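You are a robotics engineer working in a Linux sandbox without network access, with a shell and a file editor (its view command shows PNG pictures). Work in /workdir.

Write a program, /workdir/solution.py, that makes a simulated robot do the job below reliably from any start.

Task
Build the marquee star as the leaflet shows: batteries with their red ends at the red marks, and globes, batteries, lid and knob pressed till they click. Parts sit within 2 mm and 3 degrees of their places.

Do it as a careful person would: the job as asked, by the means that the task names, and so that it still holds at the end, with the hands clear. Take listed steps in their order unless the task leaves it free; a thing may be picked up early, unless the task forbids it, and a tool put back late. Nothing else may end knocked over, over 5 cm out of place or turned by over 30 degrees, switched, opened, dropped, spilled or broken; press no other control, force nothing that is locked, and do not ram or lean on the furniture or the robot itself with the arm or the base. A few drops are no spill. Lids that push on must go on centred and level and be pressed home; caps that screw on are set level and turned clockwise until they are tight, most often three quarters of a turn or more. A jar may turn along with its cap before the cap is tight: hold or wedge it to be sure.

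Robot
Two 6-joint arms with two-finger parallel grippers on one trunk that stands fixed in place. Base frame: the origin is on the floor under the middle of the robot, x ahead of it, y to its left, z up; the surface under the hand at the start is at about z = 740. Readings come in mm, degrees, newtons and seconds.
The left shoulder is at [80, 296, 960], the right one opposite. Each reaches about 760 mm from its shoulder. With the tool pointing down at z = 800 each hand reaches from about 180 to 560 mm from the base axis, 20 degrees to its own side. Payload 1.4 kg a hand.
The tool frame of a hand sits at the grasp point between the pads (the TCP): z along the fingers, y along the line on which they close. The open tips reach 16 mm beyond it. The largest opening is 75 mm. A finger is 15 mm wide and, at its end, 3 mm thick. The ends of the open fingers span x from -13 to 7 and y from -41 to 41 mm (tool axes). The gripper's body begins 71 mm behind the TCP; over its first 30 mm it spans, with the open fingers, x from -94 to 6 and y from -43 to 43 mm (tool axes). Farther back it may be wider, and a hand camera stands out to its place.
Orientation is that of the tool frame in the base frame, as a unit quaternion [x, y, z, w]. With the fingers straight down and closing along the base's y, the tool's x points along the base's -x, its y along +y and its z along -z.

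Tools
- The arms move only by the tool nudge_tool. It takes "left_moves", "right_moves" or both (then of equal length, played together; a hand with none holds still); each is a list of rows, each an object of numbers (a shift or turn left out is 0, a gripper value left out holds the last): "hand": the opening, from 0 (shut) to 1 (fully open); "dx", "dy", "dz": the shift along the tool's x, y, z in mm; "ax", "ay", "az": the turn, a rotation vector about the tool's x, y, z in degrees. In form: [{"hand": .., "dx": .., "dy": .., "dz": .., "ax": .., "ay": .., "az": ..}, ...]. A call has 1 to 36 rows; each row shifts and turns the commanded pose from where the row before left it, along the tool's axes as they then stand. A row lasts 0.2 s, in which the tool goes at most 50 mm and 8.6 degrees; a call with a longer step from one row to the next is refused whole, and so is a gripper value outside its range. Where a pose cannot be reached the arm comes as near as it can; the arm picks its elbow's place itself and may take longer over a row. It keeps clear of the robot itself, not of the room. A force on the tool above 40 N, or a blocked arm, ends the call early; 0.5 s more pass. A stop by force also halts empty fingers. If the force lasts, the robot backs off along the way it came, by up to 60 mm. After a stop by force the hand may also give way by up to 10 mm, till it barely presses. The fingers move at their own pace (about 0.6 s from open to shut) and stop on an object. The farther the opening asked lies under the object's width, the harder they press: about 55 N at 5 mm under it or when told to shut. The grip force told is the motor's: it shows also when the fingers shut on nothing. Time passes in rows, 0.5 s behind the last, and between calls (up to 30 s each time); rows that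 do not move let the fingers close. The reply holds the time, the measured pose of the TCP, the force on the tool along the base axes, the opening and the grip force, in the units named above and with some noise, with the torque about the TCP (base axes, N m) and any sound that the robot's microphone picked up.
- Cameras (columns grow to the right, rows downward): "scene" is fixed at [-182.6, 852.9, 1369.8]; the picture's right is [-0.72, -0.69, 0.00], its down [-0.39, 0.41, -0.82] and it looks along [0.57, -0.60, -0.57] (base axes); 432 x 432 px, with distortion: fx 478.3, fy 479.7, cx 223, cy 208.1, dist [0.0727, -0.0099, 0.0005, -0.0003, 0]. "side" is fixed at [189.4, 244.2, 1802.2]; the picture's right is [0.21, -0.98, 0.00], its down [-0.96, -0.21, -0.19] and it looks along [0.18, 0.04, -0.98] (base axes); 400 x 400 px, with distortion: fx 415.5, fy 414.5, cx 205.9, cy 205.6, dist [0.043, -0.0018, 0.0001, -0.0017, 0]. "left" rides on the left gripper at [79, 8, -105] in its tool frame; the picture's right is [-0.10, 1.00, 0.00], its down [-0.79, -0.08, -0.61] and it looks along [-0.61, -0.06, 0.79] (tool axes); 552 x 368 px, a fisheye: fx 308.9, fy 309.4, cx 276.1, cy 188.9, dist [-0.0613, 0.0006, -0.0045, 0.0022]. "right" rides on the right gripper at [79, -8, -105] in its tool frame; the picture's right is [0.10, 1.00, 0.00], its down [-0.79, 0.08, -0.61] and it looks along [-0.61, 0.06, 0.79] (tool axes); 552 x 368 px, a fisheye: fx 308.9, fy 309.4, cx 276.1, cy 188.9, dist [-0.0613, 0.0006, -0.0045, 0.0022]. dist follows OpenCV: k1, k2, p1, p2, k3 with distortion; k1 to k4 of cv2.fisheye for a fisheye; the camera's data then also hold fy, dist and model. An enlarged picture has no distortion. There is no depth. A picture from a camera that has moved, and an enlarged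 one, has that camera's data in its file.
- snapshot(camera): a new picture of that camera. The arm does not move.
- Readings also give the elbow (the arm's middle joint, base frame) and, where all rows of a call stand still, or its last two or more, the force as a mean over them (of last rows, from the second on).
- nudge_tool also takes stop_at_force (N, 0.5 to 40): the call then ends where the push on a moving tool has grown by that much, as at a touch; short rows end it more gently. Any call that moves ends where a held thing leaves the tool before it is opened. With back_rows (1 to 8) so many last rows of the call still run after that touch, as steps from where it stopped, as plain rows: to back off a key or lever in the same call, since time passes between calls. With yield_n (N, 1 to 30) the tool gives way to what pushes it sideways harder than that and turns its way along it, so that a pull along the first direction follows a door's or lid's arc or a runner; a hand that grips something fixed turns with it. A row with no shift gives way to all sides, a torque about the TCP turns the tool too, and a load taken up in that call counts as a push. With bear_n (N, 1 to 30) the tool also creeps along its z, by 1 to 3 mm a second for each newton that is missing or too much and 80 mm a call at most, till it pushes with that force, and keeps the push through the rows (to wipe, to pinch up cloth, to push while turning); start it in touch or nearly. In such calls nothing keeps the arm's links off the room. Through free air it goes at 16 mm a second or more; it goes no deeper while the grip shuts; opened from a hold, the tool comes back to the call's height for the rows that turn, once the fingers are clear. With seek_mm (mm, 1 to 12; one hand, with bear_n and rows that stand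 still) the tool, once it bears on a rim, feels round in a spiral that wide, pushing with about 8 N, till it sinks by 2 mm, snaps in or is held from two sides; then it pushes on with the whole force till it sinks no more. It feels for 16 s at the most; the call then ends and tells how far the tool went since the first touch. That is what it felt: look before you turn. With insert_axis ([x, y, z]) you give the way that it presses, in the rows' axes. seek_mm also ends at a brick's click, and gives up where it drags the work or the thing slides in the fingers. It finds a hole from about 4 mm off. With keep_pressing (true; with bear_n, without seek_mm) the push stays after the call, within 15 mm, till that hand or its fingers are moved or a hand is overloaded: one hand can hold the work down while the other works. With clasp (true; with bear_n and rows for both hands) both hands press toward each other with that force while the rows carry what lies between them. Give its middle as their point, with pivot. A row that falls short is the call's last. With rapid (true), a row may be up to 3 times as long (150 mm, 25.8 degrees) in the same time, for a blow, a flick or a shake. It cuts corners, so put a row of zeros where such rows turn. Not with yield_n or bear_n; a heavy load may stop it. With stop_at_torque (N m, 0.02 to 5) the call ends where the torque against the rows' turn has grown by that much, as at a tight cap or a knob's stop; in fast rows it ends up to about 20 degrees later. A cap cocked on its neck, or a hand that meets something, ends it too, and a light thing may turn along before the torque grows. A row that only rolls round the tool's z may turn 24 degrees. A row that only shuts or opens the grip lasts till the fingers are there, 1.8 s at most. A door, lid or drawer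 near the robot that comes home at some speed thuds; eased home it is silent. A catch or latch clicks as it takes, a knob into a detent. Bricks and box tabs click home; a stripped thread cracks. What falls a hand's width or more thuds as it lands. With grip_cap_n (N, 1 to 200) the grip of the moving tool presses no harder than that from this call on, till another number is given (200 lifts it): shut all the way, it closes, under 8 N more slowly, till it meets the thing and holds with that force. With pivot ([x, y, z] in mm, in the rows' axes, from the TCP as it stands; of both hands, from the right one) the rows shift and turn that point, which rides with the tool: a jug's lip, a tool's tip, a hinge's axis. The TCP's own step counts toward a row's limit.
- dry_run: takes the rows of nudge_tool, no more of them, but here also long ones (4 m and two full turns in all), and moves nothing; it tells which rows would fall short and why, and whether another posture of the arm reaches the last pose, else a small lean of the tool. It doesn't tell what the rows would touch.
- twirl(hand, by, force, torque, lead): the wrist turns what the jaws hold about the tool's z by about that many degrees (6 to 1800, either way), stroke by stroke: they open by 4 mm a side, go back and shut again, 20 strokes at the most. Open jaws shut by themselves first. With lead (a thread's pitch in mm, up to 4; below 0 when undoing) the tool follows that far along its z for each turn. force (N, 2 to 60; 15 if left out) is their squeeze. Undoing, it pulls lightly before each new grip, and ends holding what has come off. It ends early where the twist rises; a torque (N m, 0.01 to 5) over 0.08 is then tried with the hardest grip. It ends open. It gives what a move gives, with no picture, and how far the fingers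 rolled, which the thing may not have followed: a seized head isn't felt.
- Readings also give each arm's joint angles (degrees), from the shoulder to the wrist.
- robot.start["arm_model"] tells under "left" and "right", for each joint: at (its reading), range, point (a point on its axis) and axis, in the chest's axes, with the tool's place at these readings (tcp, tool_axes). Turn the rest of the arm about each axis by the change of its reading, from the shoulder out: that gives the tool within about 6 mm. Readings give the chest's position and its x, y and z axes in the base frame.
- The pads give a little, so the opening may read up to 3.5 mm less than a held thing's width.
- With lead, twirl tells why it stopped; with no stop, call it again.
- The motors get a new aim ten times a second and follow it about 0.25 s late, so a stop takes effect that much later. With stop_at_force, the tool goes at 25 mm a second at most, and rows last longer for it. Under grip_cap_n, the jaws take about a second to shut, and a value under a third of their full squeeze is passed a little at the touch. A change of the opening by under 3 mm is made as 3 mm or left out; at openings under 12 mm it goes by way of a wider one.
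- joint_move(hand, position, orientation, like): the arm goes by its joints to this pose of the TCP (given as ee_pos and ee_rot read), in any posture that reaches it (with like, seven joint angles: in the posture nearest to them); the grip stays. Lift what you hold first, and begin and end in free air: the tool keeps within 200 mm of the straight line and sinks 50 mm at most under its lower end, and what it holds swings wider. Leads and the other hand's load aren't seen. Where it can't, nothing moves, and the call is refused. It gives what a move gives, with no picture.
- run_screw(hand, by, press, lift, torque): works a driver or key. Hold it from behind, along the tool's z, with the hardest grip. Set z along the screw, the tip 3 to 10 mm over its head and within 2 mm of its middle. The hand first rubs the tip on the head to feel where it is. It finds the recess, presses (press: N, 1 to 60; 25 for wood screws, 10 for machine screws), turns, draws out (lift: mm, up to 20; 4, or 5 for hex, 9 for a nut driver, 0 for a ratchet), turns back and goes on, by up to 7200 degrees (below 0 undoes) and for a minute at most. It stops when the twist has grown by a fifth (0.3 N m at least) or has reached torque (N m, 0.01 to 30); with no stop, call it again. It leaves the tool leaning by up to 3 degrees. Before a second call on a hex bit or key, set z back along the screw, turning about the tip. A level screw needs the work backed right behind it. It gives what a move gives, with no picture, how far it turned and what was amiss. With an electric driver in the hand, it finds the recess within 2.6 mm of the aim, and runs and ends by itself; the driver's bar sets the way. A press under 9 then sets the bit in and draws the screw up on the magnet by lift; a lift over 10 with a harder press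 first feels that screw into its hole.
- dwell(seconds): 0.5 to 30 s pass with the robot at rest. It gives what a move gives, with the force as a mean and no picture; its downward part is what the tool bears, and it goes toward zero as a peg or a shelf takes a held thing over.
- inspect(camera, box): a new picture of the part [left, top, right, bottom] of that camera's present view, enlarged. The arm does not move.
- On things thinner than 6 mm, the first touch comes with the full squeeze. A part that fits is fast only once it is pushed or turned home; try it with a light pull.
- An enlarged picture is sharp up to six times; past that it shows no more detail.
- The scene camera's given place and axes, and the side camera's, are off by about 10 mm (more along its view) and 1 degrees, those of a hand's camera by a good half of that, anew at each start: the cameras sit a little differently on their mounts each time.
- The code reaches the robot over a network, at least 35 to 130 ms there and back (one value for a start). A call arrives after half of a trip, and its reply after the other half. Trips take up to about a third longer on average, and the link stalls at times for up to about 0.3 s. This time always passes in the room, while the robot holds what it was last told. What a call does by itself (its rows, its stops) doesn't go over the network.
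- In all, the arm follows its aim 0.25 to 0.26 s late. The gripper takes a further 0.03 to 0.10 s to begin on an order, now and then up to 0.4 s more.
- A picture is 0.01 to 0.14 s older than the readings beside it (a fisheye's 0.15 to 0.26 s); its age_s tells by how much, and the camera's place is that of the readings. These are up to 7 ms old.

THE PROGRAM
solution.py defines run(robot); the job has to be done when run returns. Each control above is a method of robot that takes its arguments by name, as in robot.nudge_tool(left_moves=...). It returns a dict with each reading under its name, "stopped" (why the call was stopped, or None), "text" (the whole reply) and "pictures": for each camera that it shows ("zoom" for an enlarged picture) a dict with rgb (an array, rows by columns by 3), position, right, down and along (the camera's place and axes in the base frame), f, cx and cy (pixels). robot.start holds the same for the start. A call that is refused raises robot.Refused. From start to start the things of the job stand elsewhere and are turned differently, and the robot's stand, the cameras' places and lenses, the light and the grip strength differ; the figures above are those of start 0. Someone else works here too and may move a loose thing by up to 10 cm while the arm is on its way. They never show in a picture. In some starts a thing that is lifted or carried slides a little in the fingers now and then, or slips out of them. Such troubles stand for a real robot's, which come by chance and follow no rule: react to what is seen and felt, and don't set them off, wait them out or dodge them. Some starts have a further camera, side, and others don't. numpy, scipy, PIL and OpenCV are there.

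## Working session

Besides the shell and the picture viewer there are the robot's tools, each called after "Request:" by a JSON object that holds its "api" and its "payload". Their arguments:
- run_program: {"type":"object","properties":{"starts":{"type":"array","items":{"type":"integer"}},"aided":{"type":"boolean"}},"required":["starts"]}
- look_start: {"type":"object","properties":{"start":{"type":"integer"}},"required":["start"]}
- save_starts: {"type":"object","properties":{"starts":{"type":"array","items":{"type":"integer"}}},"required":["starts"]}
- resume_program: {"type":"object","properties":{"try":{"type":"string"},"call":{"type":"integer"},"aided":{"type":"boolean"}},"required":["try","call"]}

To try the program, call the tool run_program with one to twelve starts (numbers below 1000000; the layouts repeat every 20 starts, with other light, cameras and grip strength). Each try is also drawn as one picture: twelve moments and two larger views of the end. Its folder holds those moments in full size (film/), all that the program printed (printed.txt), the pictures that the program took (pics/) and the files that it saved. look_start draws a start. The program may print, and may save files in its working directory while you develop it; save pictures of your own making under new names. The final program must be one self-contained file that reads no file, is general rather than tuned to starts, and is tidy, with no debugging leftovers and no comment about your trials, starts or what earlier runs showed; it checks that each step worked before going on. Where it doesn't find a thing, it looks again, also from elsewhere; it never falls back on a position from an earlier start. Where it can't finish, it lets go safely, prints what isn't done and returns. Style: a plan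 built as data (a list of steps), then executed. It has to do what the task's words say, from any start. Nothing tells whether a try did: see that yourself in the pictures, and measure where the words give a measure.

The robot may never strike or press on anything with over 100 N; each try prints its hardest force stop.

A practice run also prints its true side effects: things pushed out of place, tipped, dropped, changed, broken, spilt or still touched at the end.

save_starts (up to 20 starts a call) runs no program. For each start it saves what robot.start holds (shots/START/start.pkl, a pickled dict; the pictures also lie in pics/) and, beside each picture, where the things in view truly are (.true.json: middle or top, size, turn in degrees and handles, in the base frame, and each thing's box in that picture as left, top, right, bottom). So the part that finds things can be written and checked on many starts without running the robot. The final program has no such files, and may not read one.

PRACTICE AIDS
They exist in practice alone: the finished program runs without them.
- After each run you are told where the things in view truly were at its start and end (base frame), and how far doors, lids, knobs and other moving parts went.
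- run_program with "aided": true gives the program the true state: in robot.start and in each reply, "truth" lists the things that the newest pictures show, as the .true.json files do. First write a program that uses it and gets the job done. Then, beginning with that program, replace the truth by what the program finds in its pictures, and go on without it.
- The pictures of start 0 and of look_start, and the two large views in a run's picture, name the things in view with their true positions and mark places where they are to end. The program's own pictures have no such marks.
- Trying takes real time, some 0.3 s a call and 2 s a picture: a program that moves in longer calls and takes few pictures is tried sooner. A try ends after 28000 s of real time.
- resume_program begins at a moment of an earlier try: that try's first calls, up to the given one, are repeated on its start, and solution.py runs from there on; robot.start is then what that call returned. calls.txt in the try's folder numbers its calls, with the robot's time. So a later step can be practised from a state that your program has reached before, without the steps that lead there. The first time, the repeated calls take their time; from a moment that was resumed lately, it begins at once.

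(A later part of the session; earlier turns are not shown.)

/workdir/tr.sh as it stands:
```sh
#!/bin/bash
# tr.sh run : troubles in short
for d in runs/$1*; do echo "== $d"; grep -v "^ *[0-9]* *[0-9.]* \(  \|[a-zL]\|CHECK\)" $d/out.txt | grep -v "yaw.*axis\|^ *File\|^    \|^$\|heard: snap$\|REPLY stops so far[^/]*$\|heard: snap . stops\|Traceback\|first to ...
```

Request:
{"api": "run_program", "payload": {"starts": [16,12,15,36,56,25,22,33,20,21,23,24], "aided": true}}

```text
start 16: the program ran to its end; ended at 1050 s after 469 calls; force stops 0; side effects: none; picture: runs/030_start16/film.png
truly, at the start (base frame, mm): star backboard middle [296.0, 168.0, 751.0], turned -91.0 degrees; glitter liner middle [333.0, 464.0, 775.0], turned -98.0 degrees; star rim middle [333.0, 464.0, 759.0], turned -98.0 degrees; white globe middle [403.0, -19.0, 758.0], turned 83.0 degrees; pink globe middle [451.0, -126.0, 759.0], turned -118.0 degrees; white globe middle [404.0, -228.0, 758.0], turned 86.0 degrees; white globe middle [374.0, -73.0, 761.0], turned -98.0 degrees; pink globe middle [374.0, -114.0, 758.0], turned 98.0 degrees; battery middle [240.0, -28.0, 760.0], turned -98.0 degrees; battery middle [284.0, -35.0, 760.0], turned -98.0 degrees; battery middle [327.0, -41.0, 760.0], turned -98.0 degrees; battery lid middle [271.0, -144.0, 755.0], turned 57.0 degrees; dimmer knob middle [316.0, -216.0, 754.0], turned 85.0 degrees; globe tray middle [329.0, -102.0, 749.0], turned -98.0 degrees; marquee leaflet middle [637.0, 173.0, 873.0], turned -90.0 degrees; star tray middle [328.0, 465.0, 753.0], turned -98.0 degrees
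truly, at the end (base frame, mm): star backboard middle [321.0, 166.0, 751.0], turned -87.0 degrees; glitter liner middle [339.0, 161.0, 760.0], turned 129.0 degrees; star rim middle [338.0, 161.0, 758.0], turned 129.0 degrees; white globe middle [302.0, 197.0, 769.0], turned 34.0 degrees; pink globe middle [361.0, 220.0, 769.0], turned -3.0 degrees; white globe middle [305.0, 133.0, 769.0], turned -85.0 degrees; white globe middle [401.0, 170.0, 769.0], turned 141.0 degrees; pink globe middle [366.0, 117.0, 769.0], turned 122.0 degrees; battery middle [219.0, 175.0, 754.0], turned -87.0 degrees; battery middle [237.0, 176.0, 754.0], turned -87.0 degrees; battery middle [201.0, 174.0, 754.0], turned -87.0 degrees; battery lid middle [272.0, -143.0, 755.0], turned 57.0 degrees; dimmer knob middle [317.0, -216.0, 754.0], turned 86.0 degrees; star tray middle [328.0, 465.0, 753.0], turned -98.0 degrees; folded teal t-shirt middle [530.0, -455.0, 771.0], turned -89.0 degrees; folded teal t-shirt middle [540.0, -451.0, 750.0], turned -91.0 degrees
<run_path>.Trouble: it takes too many tries

start 12: the program ran to its end; ended at 1067 s after 466 calls; force stops 0; side effects: none; picture: runs/030_start12/film.png
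truly, at the start (base frame, mm): star backboard middle [472.0, 264.0, 751.0], turned -92.0 degrees; glitter liner middle [444.0, 597.0, 781.0], turned -36.0 degrees; star rim middle [476.0, 526.0, 759.0], turned 147.0 degrees; white globe middle [551.0, 76.0, 759.0], turned -46.0 degrees; pink globe middle [605.0, -14.0, 758.0], turned -24.0 degrees; white globe middle [570.0, -63.0, 758.0], turned -29.0 degrees; white globe middle [521.0, 31.0, 758.0], turned -64.0 degrees; pink globe middle [513.0, -21.0, 758.0], turned 87.0 degrees; battery middle [384.0, 11.0, 760.0], turned -87.0 degrees; battery middle [428.0, 13.0, 760.0], turned -87.0 degrees; battery middle [472.0, 15.0, 760.0], turned -87.0 degrees; battery lid middle [411.0, -103.0, 755.0], turned -87.0 degrees; dimmer knob middle [501.0, -121.0, 754.0], turned 6.0 degrees; globe tray middle [486.0, -44.0, 749.0], turned -87.0 degrees; star tray middle [462.0, 545.0, 753.0], turned -89.0 degrees
truly, at the end (base frame, mm): star backboard middle [471.0, 264.0, 751.0], turned -92.0 degrees; glitter liner middle [500.0, 273.0, 760.0], turned -20.0 degrees; star rim middle [489.0, 270.0, 758.0], turned 52.0 degrees; white globe middle [452.0, 233.0, 769.0], turned 169.0 degrees; pink globe middle [516.0, 314.0, 769.0], turned -63.0 degrees; white globe middle [551.0, 261.0, 769.0], turned 7.0 degrees; white globe middle [455.0, 297.0, 769.0], turned -162.0 degrees; pink globe middle [512.0, 211.0, 769.0], turned -48.0 degrees; battery middle [371.0, 283.0, 754.0], turned -92.0 degrees; battery middle [389.0, 282.0, 755.0], turned -92.0 degrees; battery middle [353.0, 283.0, 754.0], turned -92.0 degrees; battery lid middle [371.0, 283.0, 765.0], turned -93.0 degrees; dimmer knob middle [368.0, 223.0, 759.0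], turned -166.0 degrees; star tray middle [462.0, 545.0, 753.0], turned -89.0 degrees
all steps done

start 15: the program ran to its end; ended at 1303 s after 574 calls; force stops 0; side effects: none; picture: runs/030_start15/film.png
truly, at the start (base frame, mm): star backboard middle [450.0, 130.0, 751.0], turned -90.0 degrees; glitter liner middle [442.0, 382.0, 775.0], turned -89.0 degrees; star rim middle [443.0, 382.0, 759.0], turned -89.0 degrees; white globe middle [526.0, -12.0, 758.0], turned 130.0 degrees; pink globe middle [532.0, -85.0, 758.0], turned 9.0 degrees; white globe middle [631.0, -160.0, 752.0], turned -173.0 degrees; white globe middle [449.0, -52.0, 758.0], turned -48.0 degrees; pink globe middle [479.0, -227.0, 758.0], turned 41.0 degrees; battery middle [336.0, -68.0, 760.0], turned -88.0 degrees; battery middle [380.0, -67.0, 760.0], turned -88.0 degrees; battery middle [424.0, -65.0, 760.0], turned -88.0 degrees; battery lid middle [361.0, -182.0, 755.0], turned -88.0 degrees; dimmer knob middle [423.0, -144.0, 754.0], turned -88.0 degrees; globe tray middle [437.0, -125.0, 749.0], turned -88.0 degrees; star tray middle [437.0, 382.0, 753.0], turned -89.0 degrees
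truly, at the end (base frame, mm): star backboard middle [450.0, 129.0, 751.0], turned -90.0 degrees; glitter liner middle [478.0, 121.0, 760.0], turned -161.0 degrees; star rim middle [479.0, 139.0, 758.0], turned -17.0 degrees; white globe middle [432.0, 161.0, 769.0], turned 83.0 degrees; pink globe middle [492.0, 181.0, 769.0], turned 44.0 degrees; white globe middle [432.0, 97.0, 769.0], turned 179.0 degrees; white globe middle [530.0, 130.0, 769.0], turned -167.0 degrees; pink globe middle [493.0, 78.0, 769.0], turned -158.0 degrees; battery middle [348.0, 142.0, 754.0], turned -89.0 degrees; battery middle [366.0, 143.0, 754.0], turned -90.0 degrees; battery middle [330.0, 142.0, 754.0], turned -90.0 degrees; battery lid middle [348.0, 142.0, 765.0], turned -90.0 degrees; dimmer knob middle [349.0, 82.0, 759.0], turned -107.0 degrees; star tray middle [437.0, 382.0, 753.0], turned -89.0 degrees
all steps done

start 36: the program ran to its end; ended at 954 s after 415 calls; force stops 0; side effects: none; picture: runs/030_start36/film.png
truly, at the start (base frame, mm): star backboard middle [296.0, 168.0, 751.0], turned -91.0 degrees; glitter liner middle [333.0, 464.0, 775.0], turned -98.0 degrees; star rim middle [333.0, 464.0, 759.0], turned -98.0 degrees; white globe middle [403.0, -19.0, 758.0], turned 83.0 degrees; pink globe middle [451.0, -126.0, 759.0], turned -118.0 degrees; white globe middle [404.0, -228.0, 758.0], turned 86.0 degrees; white globe middle [374.0, -73.0, 761.0], turned -98.0 degrees; pink globe middle [374.0, -114.0, 758.0], turned 98.0 degrees; battery middle [240.0, -28.0, 760.0], turned -98.0 degrees; battery middle [284.0, -35.0, 760.0], turned -98.0 degrees; battery middle [327.0, -41.0, 760.0], turned -98.0 degrees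; battery lid middle [271.0, -144.0, 755.0], turned 57.0 degrees; dimmer knob middle [316.0, -216.0, 754.0], turned 85.0 degrees; globe tray middle [329.0, -102.0, 749.0], turned -98.0 degrees; marquee leaflet middle [637.0, 173.0, 873.0], turned -90.0 degrees; folded teal t-shirt middle [530.0, -455.0, 771.0], turned -89.0 degrees
truly, at the end (base frame, mm): star backboard middle [339.0, 206.0, 751.0], turned -87.0 degrees; glitter liner middle [369.0, 198.0, 760.0], turned -160.0 degrees; star rim middle [368.0, 198.0, 758.0], turned -160.0 degrees; white globe middle [320.0, 237.0, 769.0], turned -18.0 degrees; pink globe middle [379.0, 260.0, 769.0], turned -54.0 degrees; white globe middle [323.0, 174.0, 769.0], turned -73.0 degrees; white globe middle [419.0, 210.0, 769.0], turned -56.0 degrees; pink globe middle [384.0, 157.0, 769.0], turned 121.0 degrees; battery middle [237.0, 216.0, 754.0], turned -87.0 degrees; battery middle [255.0, 217.0, 754.0], turned -87.0 degrees; battery middle [220.0, 215.0, 754.0], turned -87.0 degrees; battery lid middle [238.0, 216.0, 765.0], turned 93.0 degrees; dimmer knob middle [240.0, 156.0, 759.0], turned -17.0 degrees; star tray middle [328.0, 465.0, 753.0], turned -98.0 degrees; folded teal t-shirt middle [530.0, -455.0, 771.0], turned -89.0 degrees; folded teal t-shirt middle [540.0, -451.0, 750.0], turned -91.0 degrees
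all steps done

start 56: the program ran to its end; ended at 1290 s after 565 calls; force stops 0; side effects: none; picture: runs/030_start56/film.png
truly, at the start (base frame, mm): star backboard middle [296.0, 168.0, 751.0], turned -91.0 degrees; glitter liner middle [332.0, 464.0, 775.0], turned -98.0 degrees; star rim middle [333.0, 464.0, 759.0], turned -98.0 degrees; white globe middle [403.0, -18.0, 758.0], turned 83.0 degrees; pink globe middle [451.0, -125.0, 759.0], turned -118.0 degrees; white globe middle [404.0, -228.0, 758.0], turned 86.0 degrees; white globe middle [374.0, -73.0, 761.0], turned -98.0 degrees; pink globe middle [374.0, -114.0, 758.0], turned 98.0 degrees; battery middle [240.0, -28.0, 760.0], turned -98.0 degrees; battery middle [284.0, -35.0, 760.0], turned -98.0 degrees; battery middle [327.0, -41.0, 760.0], turned -98.0 degrees; battery lid middle [271.0, -144.0, 755.0], turned 57.0 degrees; dimmer knob middle [316.0, -216.0, 754.0], turned 85.0 degrees; globe tray middle [329.0, -102.0, 749.0], turned -98.0 degrees; marquee leaflet middle [637.0, 173.0, 873.0], turned -89.0 degrees; star tray middle [328.0, 465.0, 753.0], turned -98.0 degrees
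truly, at the end (base frame, mm): star backboard middle [322.0, 165.0, 751.0], turned -87.0 degrees; glitter liner middle [340.0, 161.0, 760.0], turned 129.0 degrees; star rim middle [351.0, 158.0, 758.0], turned -159.0 degrees; white globe middle [302.0, 196.0, 769.0], turned 165.0 degrees; pink globe middle [367.0, 117.0, 769.0], turned -82.0 degrees; white globe middle [306.0, 133.0, 769.0], turned -81.0 degrees; white globe middle [402.0, 170.0, 769.0], turned 138.0 degrees; pink globe middle [361.0, 219.0, 769.0], turned -8.0 degrees; battery middle [202.0, 172.0, 755.0], turned -86.0 degrees; battery middle [220.0, 173.0, 754.0], turned -87.0 degrees; battery middle [238.0, 174.0, 754.0], turned -86.0 degrees; battery lid middle [220.0, 173.0, 765.0], turned 93.0 degrees; dimmer knob middle [224.0, 114.0, 759.0], turned -51.0 degrees; star tray middle [328.0, 465.0, 753.0], turned -98.0 degrees; folded teal t-shirt middle [530.0, -454.0, 771.0], turned -89.0 degrees; folded teal t-shirt middle [540.0, -450.0, 750.0], turned -91.0 degrees
all steps done

start 25: the program ran to its end; ended at 1246 s after 508 calls; force stops 0; side effects: none; picture: runs/030_start25/film.png
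truly, at the start (base frame, mm): star backboard middle [353.0, 127.0, 751.0], turned -89.0 degrees; glitter liner middle [380.0, 448.0, 775.0], turned -87.0 degrees; star rim middle [381.0, 448.0, 759.0], turned -87.0 degrees; white globe middle [482.0, -61.0, 759.0], turned -147.0 degrees; pink globe middle [561.0, -174.0, 752.0], turned 2.0 degrees; white globe middle [512.0, -393.0, 752.0], turned 83.0 degrees; white globe middle [404.0, -137.0, 758.0], turned -161.0 degrees; pink globe middle [446.0, -203.0, 758.0], turned 99.0 degrees; battery middle [296.0, -85.0, 760.0], turned -90.0 degrees; battery middle [340.0, -85.0, 760.0], turned -90.0 degrees; battery middle [384.0, -85.0, 760.0], turned -90.0 degrees; battery lid middle [317.0, -200.0, 755.0], turned -90.0 degrees; dimmer knob middle [381.0, -243.0, 754.0], turned -116.0 degrees; globe tray middle [395.0, -145.0, 749.0], turned -90.0 degrees
truly, at the end (base frame, mm): star backboard middle [353.0, 126.0, 751.0], turned -88.0 degrees; glitter liner middle [382.0, 119.0, 760.0], turned -160.0 degrees; star rim middle [381.0, 137.0, 758.0], turned -16.0 degrees; white globe middle [334.0, 158.0, 769.0], turned -14.0 degrees; pink globe middle [397.0, 76.0, 769.0], turned -96.0 degrees; white globe middle [336.0, 94.0, 769.0], turned 153.0 degrees; white globe middle [432.0, 129.0, 769.0], turned -77.0 degrees; pink globe middle [393.0, 179.0, 769.0], turned -60.0 degrees; battery middle [251.0, 137.0, 754.0], turned -89.0 degrees; battery middle [269.0, 138.0, 754.0], turned -87.0 degrees; battery middle [233.0, 137.0, 754.0], turned -89.0 degrees; battery lid middle [251.0, 137.0, 765.0], turned -88.0 degrees; dimmer knob middle [253.0, 77.0, 759.0], turned -100.0 degrees; star tray middle [376.0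, 447.0, 753.0], turned -87.0 degrees; folded teal t-shirt middle [580.0, -507.0, 771.0], turned -88.0 degrees; folded teal t-shirt middle [591.0, -502.0, 750.0], turned -91.0 degrees
all steps done

start 22: the program ran to its end; ended at 1105 s after 458 calls; force stops 0; side effects: none; picture: runs/030_start22/film.png
truly, at the start (base frame, mm): star backboard middle [458.0, 93.0, 751.0], turned -94.0 degrees; glitter liner middle [430.0, 366.0, 775.0], turned -97.0 degrees; star rim middle [431.0, 366.0, 759.0], turned -97.0 degrees; white globe middle [502.0, -97.0, 758.0], turned 119.0 degrees; pink globe middle [509.0, -123.0, 758.0], turned -59.0 degrees; white globe middle [566.0, -335.0, 752.0], turned -103.0 degrees; white globe middle [485.0, -145.0, 761.0], turned -86.0 degrees; pink globe middle [489.0, -215.0, 761.0], turned -86.0 degrees; battery middle [345.0, -129.0, 760.0], turned -86.0 degrees; battery middle [389.0, -126.0, 760.0], turned -86.0 degrees; battery middle [433.0, -123.0, 760.0], turned -86.0 degrees; battery lid middle [359.0, -221.0, 755.0], turned -50.0 degrees; dimmer knob middle [427.0, -216.0, 754.0], turned 171.0 degrees; globe tray middle [447.0, -183.0, 749.0], turned -86.0 degrees; star tray middle [426.0, 366.0, 753.0], turned -97.0 degrees
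truly, at the end (base frame, mm): star backboard middle [459.0, 92.0, 751.0], turned -94.0 degrees; glitter liner middle [477.0, 97.0, 760.0], turned 50.0 degrees; star rim middle [488.0, 100.0, 758.0], turned -22.0 degrees; white globe middle [443.0, 125.0, 769.0], turned 96.0 degrees; pink globe middle [498.0, 38.0, 769.0], turned -166.0 degrees; white globe middle [439.0, 62.0, 769.0], turned 165.0 degrees; white globe middle [538.0, 87.0, 769.0], turned -163.0 degrees; pink globe middle [505.0, 140.0, 769.0], turned -60.0 degrees; battery middle [359.0, 113.0, 754.0], turned -93.0 degrees; battery middle [377.0, 112.0, 754.0], turned -94.0 degrees; battery middle [341.0, 114.0, 754.0], turned -93.0 degrees; battery lid middle [359.0, 113.0, 765.0], turned 86.0 degrees; dimmer knob middle [355.0, 53.0, 759.0], turned 65.0 degrees; star tray middle [426.0, 366.0, 753.0], turned -97.0 degrees
all steps done

start 33: the program ran to its end; ended at 1472 s after 646 calls; force stops 0; side effects: none; picture: runs/030_start33/film.png
truly, at the start (base frame, mm): star backboard middle [355.0, 201.0, 751.0], turned -89.0 degrees; glitter liner middle [366.0, 452.0, 781.0], turned -104.0 degrees; star rim middle [371.0, 510.0, 759.0], turned -11.0 degrees; white globe middle [509.0, -61.0, 758.0], turned -19.0 degrees; pink globe middle [490.0, -106.0, 758.0], turned 150.0 degrees; white globe middle [547.0, -162.0, 752.0], turned -138.0 degrees; white globe middle [438.0, -41.0, 758.0], turned 28.0 degrees; pink globe middle [433.0, -228.0, 758.0], turned 112.0 degrees; battery middle [295.0, -71.0, 760.0], turned -91.0 degrees; battery middle [339.0, -71.0, 760.0], turned -91.0 degrees; battery middle [383.0, -72.0, 760.0], turned -91.0 degrees; battery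 lid middle [314.0, -186.0, 755.0], turned -91.0 degrees; dimmer knob middle [381.0, -196.0, 754.0], turned 37.0 degrees; globe tray middle [393.0, -132.0, 749.0], turned -91.0 degrees; marquee leaflet middle [685.0, 183.0, 873.0], turned -93.0 degrees; star tray middle [361.0, 481.0, 753.0], turned -89.0 degrees
truly, at the end (base frame, mm): star backboard middle [323.0, 169.0, 751.0], turned -90.0 degrees; glitter liner middle [358.0, 170.0, 760.0], turned -90.0 degrees; star rim middle [359.0, 169.0, 758.0], turned -90.0 degrees; white globe middle [305.0, 201.0, 769.0], turned -86.0 degrees; pink globe middle [366.0, 118.0, 769.0], turned -27.0 degrees; white globe middle [305.0, 138.0, 769.0], turned -85.0 degrees; white globe middle [403.0, 169.0, 769.0], turned 65.0 degrees; pink globe middle [366.0, 221.0, 769.0], turned -86.0 degrees; battery middle [222.0, 183.0, 754.0], turned -90.0 degrees; battery middle [240.0, 183.0, 754.0], turned -90.0 degrees; battery middle [204.0, 183.0, 760.0], turned -90.0 degrees; battery lid middle [314.0, -186.0, 755.0], turned -91.0 degrees; dimmer knob middle [381.0, -196.0, 754.0], turned 37.0 degrees; star tray middle [361.0, 481.0, 753.0], turned -89.0 degrees; folded teal t-shirt middle [580.0, -455.0, 771.0], turned -89.0 degrees; folded teal t-shirt middle [590.0, -451.0, 750.0], turned -91.0 degrees
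<run_path>.Trouble: it takes too many tries

start 20: the program ran to its end; ended at 1039 s after 468 calls; force stops 0; side effects: none; picture: runs/030_start20/film.png
truly, at the start (base frame, mm): star backboard middle [445.0, 291.0, 751.0], turned -96.0 degrees; glitter liner middle [444.0, 578.0, 775.0], turned -83.0 degrees; star rim middle [444.0, 578.0, 759.0], turned -83.0 degrees; white globe middle [502.0, 122.0, 758.0], turned 145.0 degrees; pink globe middle [514.0, 41.0, 758.0], turned -167.0 degrees; white globe middle [557.0, -65.0, 758.0], turned -52.0 degrees; white globe middle [472.0, 51.0, 761.0], turned -89.0 degrees; pink globe middle [454.0, -2.0, 758.0], turned 62.0 degrees; battery middle [333.0, 72.0, 760.0], turned -89.0 degrees; battery middle [377.0, 73.0, 760.0], turned -89.0 degrees; battery middle [421.0, 74.0, 760.0], turned -89.0 degrees; battery lid middle [356.0, -42.0, 755.0], turned -89.0 degrees; dimmer knob middle [408.0, -34.0, 754.0], turned -69.0 degrees; globe tray middle [433.0, 15.0, 749.0], turned -89.0 degrees; folded teal t-shirt middle [630.0, -354.0, 771.0], turned -89.0 degrees; star tray middle [439.0, 577.0, 753.0], turned -83.0 degrees
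truly, at the end (base frame, mm): star backboard middle [445.0, 291.0, 751.0], turned -96.0 degrees; glitter liner middle [472.0, 278.0, 760.0], turned -168.0 degrees; star rim middle [475.0, 298.0, 758.0], turned -24.0 degrees; white globe middle [431.0, 324.0, 769.0], turned 179.0 degrees; pink globe middle [493.0, 337.0, 769.0], turned 108.0 degrees; white globe middle [424.0, 261.0, 769.0], turned -160.0 degrees; white globe middle [524.0, 282.0, 769.0], turned -44.0 degrees; pink globe middle [482.0, 235.0, 769.0], turned 118.0 degrees; battery middle [328.0, 317.0, 754.0], turned -95.0 degrees; battery middle [346.0, 315.0, 754.0], turned -96.0 degrees; battery middle [364.0, 313.0, 754.0], turned -95.0 degrees; battery lid middle [346.0, 315.0, 765.0], turned 84.0 degrees; dimmer knob middle [340.0, 255.0, 759.0], turned 66.0 degrees; star tray middle [439.0, 577.0, 753.0], turned -83.0 degrees
all steps done

start 21: the program ran to its end; ended at 1012 s after 428 calls; force stops 0; side effects: none; picture: runs/030_start21/film.png
truly, at the start (base frame, mm): star backboard middle [324.0, 160.0, 751.0], turned -97.0 degrees; glitter liner middle [326.0, 454.0, 778.0], turned -90.0 degrees; star rim middle [309.0, 460.0, 759.0], turned 54.0 degrees; white globe middle [469.0, -4.0, 752.0], turned -16.0 degrees; pink globe middle [423.0, -192.0, 761.0], turned -98.0 degrees; white globe middle [426.0, -255.0, 758.0], turned 151.0 degrees; white globe middle [411.0, -135.0, 758.0], turned -60.0 degrees; pink globe middle [363.0, -219.0, 761.0], turned -98.0 degrees; battery middle [239.0, -106.0, 760.0], turned -98.0 degrees; battery middle [282.0, -112.0, 760.0], turned -98.0 degrees; battery middle [326.0, -118.0, 760.0], turned -98.0 degrees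; battery lid middle [244.0, -188.0, 755.0], turned -111.0 degrees; dimmer knob middle [261.0, -261.0, 754.0], turned 8.0 degrees; globe tray middle [328.0, -179.0, 749.0], turned -98.0 degrees; marquee leaflet middle [644.0, 127.0, 873.0], turned -87.0 degrees
truly, at the end (base frame, mm): star backboard middle [324.0, 160.0, 751.0], turned -97.0 degrees; glitter liner middle [341.0, 153.0, 760.0], turned 119.0 degrees; star rim middle [355.0, 167.0, 758.0], turned -25.0 degrees; white globe middle [310.0, 194.0, 769.0], turned 125.0 degrees; pink globe middle [373.0, 206.0, 769.0], turned -140.0 degrees; white globe middle [302.0, 131.0, 769.0], turned 4.0 degrees; white globe middle [403.0, 151.0, 769.0], turned -36.0 degrees; pink globe middle [360.0, 104.0, 769.0], turned -109.0 degrees; battery middle [225.0, 187.0, 754.0], turned -97.0 degrees; battery middle [243.0, 184.0, 754.0], turned -97.0 degrees; battery middle [207.0, 189.0, 754.0], turned -97.0 degrees; battery lid middle [225.0, 187.0, 765.0], turned -98.0 degrees; dimmer knob middle [218.0, 127.0, 760.0], turned 10.0 degrees; star tray middle [334.0, 451.0, 753.0], turned -78.0 degrees; folded teal t-shirt middle [530.0, -505.0, 771.0], turned -89.0 degrees; folded teal t-shirt middle [540.0, -501.0, 750.0], turned -91.0 degrees
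all steps done

start 23: the program ran to its end; ended at 1143 s after 475 calls; force stops 0; side effects: none; picture: runs/030_start23/film.png
truly, at the start (base frame, mm): star backboard middle [468.0, 95.0, 751.0], turned -90.0 degrees; glitter liner middle [477.0, 374.0, 781.0], turned -77.0 degrees; star rim middle [489.0, 380.0, 759.0], turned -124.0 degrees; white globe middle [608.0, -108.0, 758.0], turned 151.0 degrees; pink globe middle [589.0, -163.0, 758.0], turned 88.0 degrees; white globe middle [565.0, -358.0, 753.0], turned -13.0 degrees; white globe middle [553.0, -105.0, 758.0], turned 138.0 degrees; pink globe middle [528.0, -205.0, 758.0], turned -132.0 degrees; battery middle [396.0, -135.0, 760.0], turned -90.0 degrees; battery middle [440.0, -135.0, 760.0], turned -90.0 degrees; battery middle [484.0, -135.0, 760.0], turned -90.0 degrees; battery lid middle [404.0, -233.0, 755.0], turned 14.0 degrees; dimmer knob middle [472.0, -222.0, 754.0], turned 98.0 degrees; globe tray middle [495.0, -195.0, 749.0], turned -90.0 degrees; star tray middle [474.0, 374.0, 753.0], turned -82.0 degrees
truly, at the end (base frame, mm): star backboard middle [469.0, 96.0, 751.0], turned -90.0 degrees; glitter liner middle [497.0, 87.0, 760.0], turned -162.0 degrees; star rim middle [505.0, 95.0, 758.0], turned -90.0 degrees; white globe middle [451.0, 64.0, 769.0], turned 43.0 degrees; pink globe middle [511.0, 44.0, 769.0], turned 107.0 degrees; white globe middle [451.0, 128.0, 769.0], turned 35.0 degrees; white globe middle [549.0, 95.0, 769.0], turned 15.0 degrees; pink globe middle [512.0, 147.0, 769.0], turned 41.0 degrees; battery middle [368.0, 110.0, 754.0], turned -90.0 degrees; battery middle [350.0, 110.0, 754.0], turned -89.0 degrees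; battery middle [386.0, 110.0, 754.0], turned -89.0 degrees; battery lid middle [368.0, 110.0, 765.0], turned 89.0 degrees; dimmer knob middle [368.0, 50.0, 759.0], turned 140.0 degrees; star tray middle [474.0, 374.0, 753.0], turned -82.0 degrees
all steps done

start 24: the program ran to its end; ended at 990 s after 423 calls; force stops 0; side effects: none; picture: runs/030_start24/film.png
truly, at the start (base frame, mm): star backboard middle [446.0, 241.0, 751.0], turned -90.0 degrees; glitter liner middle [435.0, 532.0, 775.0], turned -101.0 degrees; star rim middle [436.0, 532.0, 759.0], turned -101.0 degrees; white globe middle [492.0, 0.0, 758.0], turned -103.0 degrees; pink globe middle [547.0, -9.0, 758.0], turned -163.0 degrees; white globe middle [535.0, -162.0, 758.0], turned 102.0 degrees; white globe middle [471.0, -38.0, 761.0], turned -88.0 degrees; pink globe middle [473.0, -108.0, 761.0], turned -88.0 degrees; battery middle [331.0, -17.0, 760.0], turned -88.0 degrees; battery middle [375.0, -15.0, 760.0], turned -88.0 degrees; battery middle [419.0, -14.0, 760.0], turned -88.0 degrees; battery lid middle [356.0, -131.0, 755.0], turned -88.0 degrees; dimmer knob middle [450.0, -151.0, 754.0], turned -88.0 degrees; globe tray middle [432.0, -74.0, 749.0], turned -88.0 degrees; marquee leaflet middle [737.0, 242.0, 873.0], turned -94.0 degrees; star tray middle [431.0, 533.0, 753.0], turned -101.0 degrees
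truly, at the end (base frame, mm): star backboard middle [447.0, 240.0, 751.0], turned -89.0 degrees; glitter liner middle [465.0, 246.0, 760.0], turned 54.0 degrees; star rim middle [476.0, 231.0, 758.0], turned -161.0 degrees; white globe middle [428.0, 272.0, 769.0], turned -42.0 degrees; pink globe middle [490.0, 189.0, 769.0], turned -60.0 degrees; white globe middle [429.0, 208.0, 769.0], turned -127.0 degrees; white globe middle [526.0, 241.0, 769.0], turned -138.0 degrees; pink globe middle [489.0, 292.0, 769.0], turned -65.0 degrees; battery middle [363.0, 253.0, 754.0], turned -88.0 degrees; battery middle [345.0, 253.0, 754.0], turned -90.0 degrees; battery middle [327.0, 253.0, 755.0], turned -90.0 degrees; battery lid middle [345.0, 253.0, 765.0], turned -89.0 degrees; dimmer knob middle [346.0, 193.0, 759.0], turned -17.0 degrees; star tray middle [431.0, 533.0, 753.0], turned -101.0 degrees
all steps done
```

```bash
cd /workdir && ./tr.sh 030 170 | head -150
```

```text
== runs/030_start12
D0@102|D1@121|D2@158|D3@193|D4@242|D5@274|white globe at the lower right: the white globe is not where it was|D6@334|D7@358|D8@384|D9@413|D10@431|D11@464|real 1735.5782589912415 cpu 99.180963626|
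== runs/030_start15
D0@131|D1@150|D2@205|D3@239|D4@288|D5@337|white globe at the lower right: no white globe is in sight|D6@460|D7@484|D8@506|D9@536|D10@554|D11@572|real 2106.6081783771515 cpu 171.864071178|
== runs/030_start16
D0@100|D1@122|D2@141|D3@174|D4@208|D5@258|D6@295|D7@329|D8@354|lower battery: the battery sits awkwardly in the hand|D9@402|battery lid: the lid is not where it was|     23 battery lid: no hand can get at the lid|<run_path>.Trouble: it takes too many tries|real 1875.17156124115 cpu 196.923213913|
== runs/030_start20
glitter liner over the sockets: the liner is not where it was|D0@123|D1@143|D2@167|D3@196|D4@244|white globe at the lower left: the white globe is not where it was|D5@293|D6@338|D7@365|D8@388|D9@412|D10@435|D11@466|real 1716.4703164100647 cpu 108.514190301|
== runs/030_start21
D0@102|D1@124|D2@158|D3@193|D4@213|D5@245|D6@295|D7@318|D8@342|D9@381|D10@399| 415  984.2 REPLY right hand out of reach, approached as far as the arm can: row 2 (row 2: the arm would meet the robot's body; short by 5.0 mm and 1.0 degrees)| 423 1003.8 REPLY left hand out of reach, approached as far as the arm can: row 6 (row 6: the arm would meet the robot's body; short by 7.0 mm and 0.0 degrees)|dimmer knob: the arm fell short|D11@426|real 1679.6798958778381 cpu 156.921769488|
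== runs/030_start22
D0@112|D1@135|D2@173|D3@210|D4@260|white globe at the lower left: the white globe is not where it was|D5@294|D6@340|D7@364|D8@390|D9@415|D10@436|D11@456|real 1781.9027626514435 cpu 139.31451356|
== runs/030_start23
D0@104|D1@123|D2@169|D3@209|D4@272|D5@306|D6@353|D7@380|D8@408|D9@435|D10@455|D11@473|real 1797.5238571166992 cpu 135.810410398|
== runs/030_start24
D0@105|D1@124|D2@146|D3@168|pink globe on the right: the pink globe is not where it was|D4@220|D5@255|D6@308|D7@332|D8@356|D9@382|D10@402|D11@421|real 1688.3579473495483 cpu 117.727217902|
== runs/030_start25
D0@123|D1@142|D2@179|D3@232|pink globe on the right: the pink globe is not where it was|D4@286|D5@324|D6@362|D7@387|D8@423|D9@466|D10@486|D11@506|real 2036.0956192016602 cpu 181.895048747|
== runs/030_start33
D0@134|D1@157|D2@193|D3@242|D4@296|D5@332|D6@384|D7@421|D8@447|     18 lower battery: the backboard is not where it was|<run_path>.Trouble: it takes too many tries|real 2389.937821865082 cpu 247.229463352|
== runs/030_start36
D0@94|D1@113|D2@131|D3@163|D4@199|D5@251|D6@301|D7@326|D8@349|D9@372|D10@391|D11@413|real 1594.0155353546143 cpu 121.172229571|
== runs/030_start56
D0@108|D1@136|D2@155|D3@201|D4@252|D5@304|D6@352|D7@387|upper battery: the battery sits awkwardly in the hand|D8@425|upper battery: something is in the way of the hand|D9@479| 496 1151.2 REPLY left hand out of reach, approached as far as the arm can: row 1 (row 1: the arm would meet the robot's body; short by 4.0 mm and 1.0 degrees)|D10@509| 535 1224.1 REPLY right hand out of reach, approached as far as the arm can: row 4 (row 4: the arm would meet the robot's body; short by 3.0 mm and 0.0 degrees)| 539 1235.3 REPLY stopped in row 22 (right hand): the arm was blocked (arm near the robot's body); the commanded pose is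 now the measured one|dimmer knob: stopped in row 22 (right hand): the arm was blocked (arm near the robot's body); the commanded pose is now the measured one| 540 1237.8 REPLY right hand out of reach, approached as far as the arm can: row 9 (row 9: the arm would meet the robot's body; short by 3.0 mm and 0.0 degrees)|dimmer knob: the arm fell short| 541 1239.8 REPLY right hand out of reach, approached as far as the arm can: row 6 (row 6: the arm would meet the robot's body; short by 3.0 mm and 0.0 degrees)|dimmer knob: the arm fell short| 542 1241.9 REPLY right hand out of reach, approached as far as the arm can: row 7 (row 7: the arm would meet the robot's body; short by 3.0 mm and 0.0 degrees)|dimmer knob: the arm fell short| 543 1243.3 REPLY right hand out of reach, approached as far as the arm can: row 3 (row 3: the arm would meet the robot's body; short by 6.0 mm and 1.0 degrees)|dimmer knob: the arm fell short|D11@563|real 2100.5163180828094 cpu 163.603958653|
```

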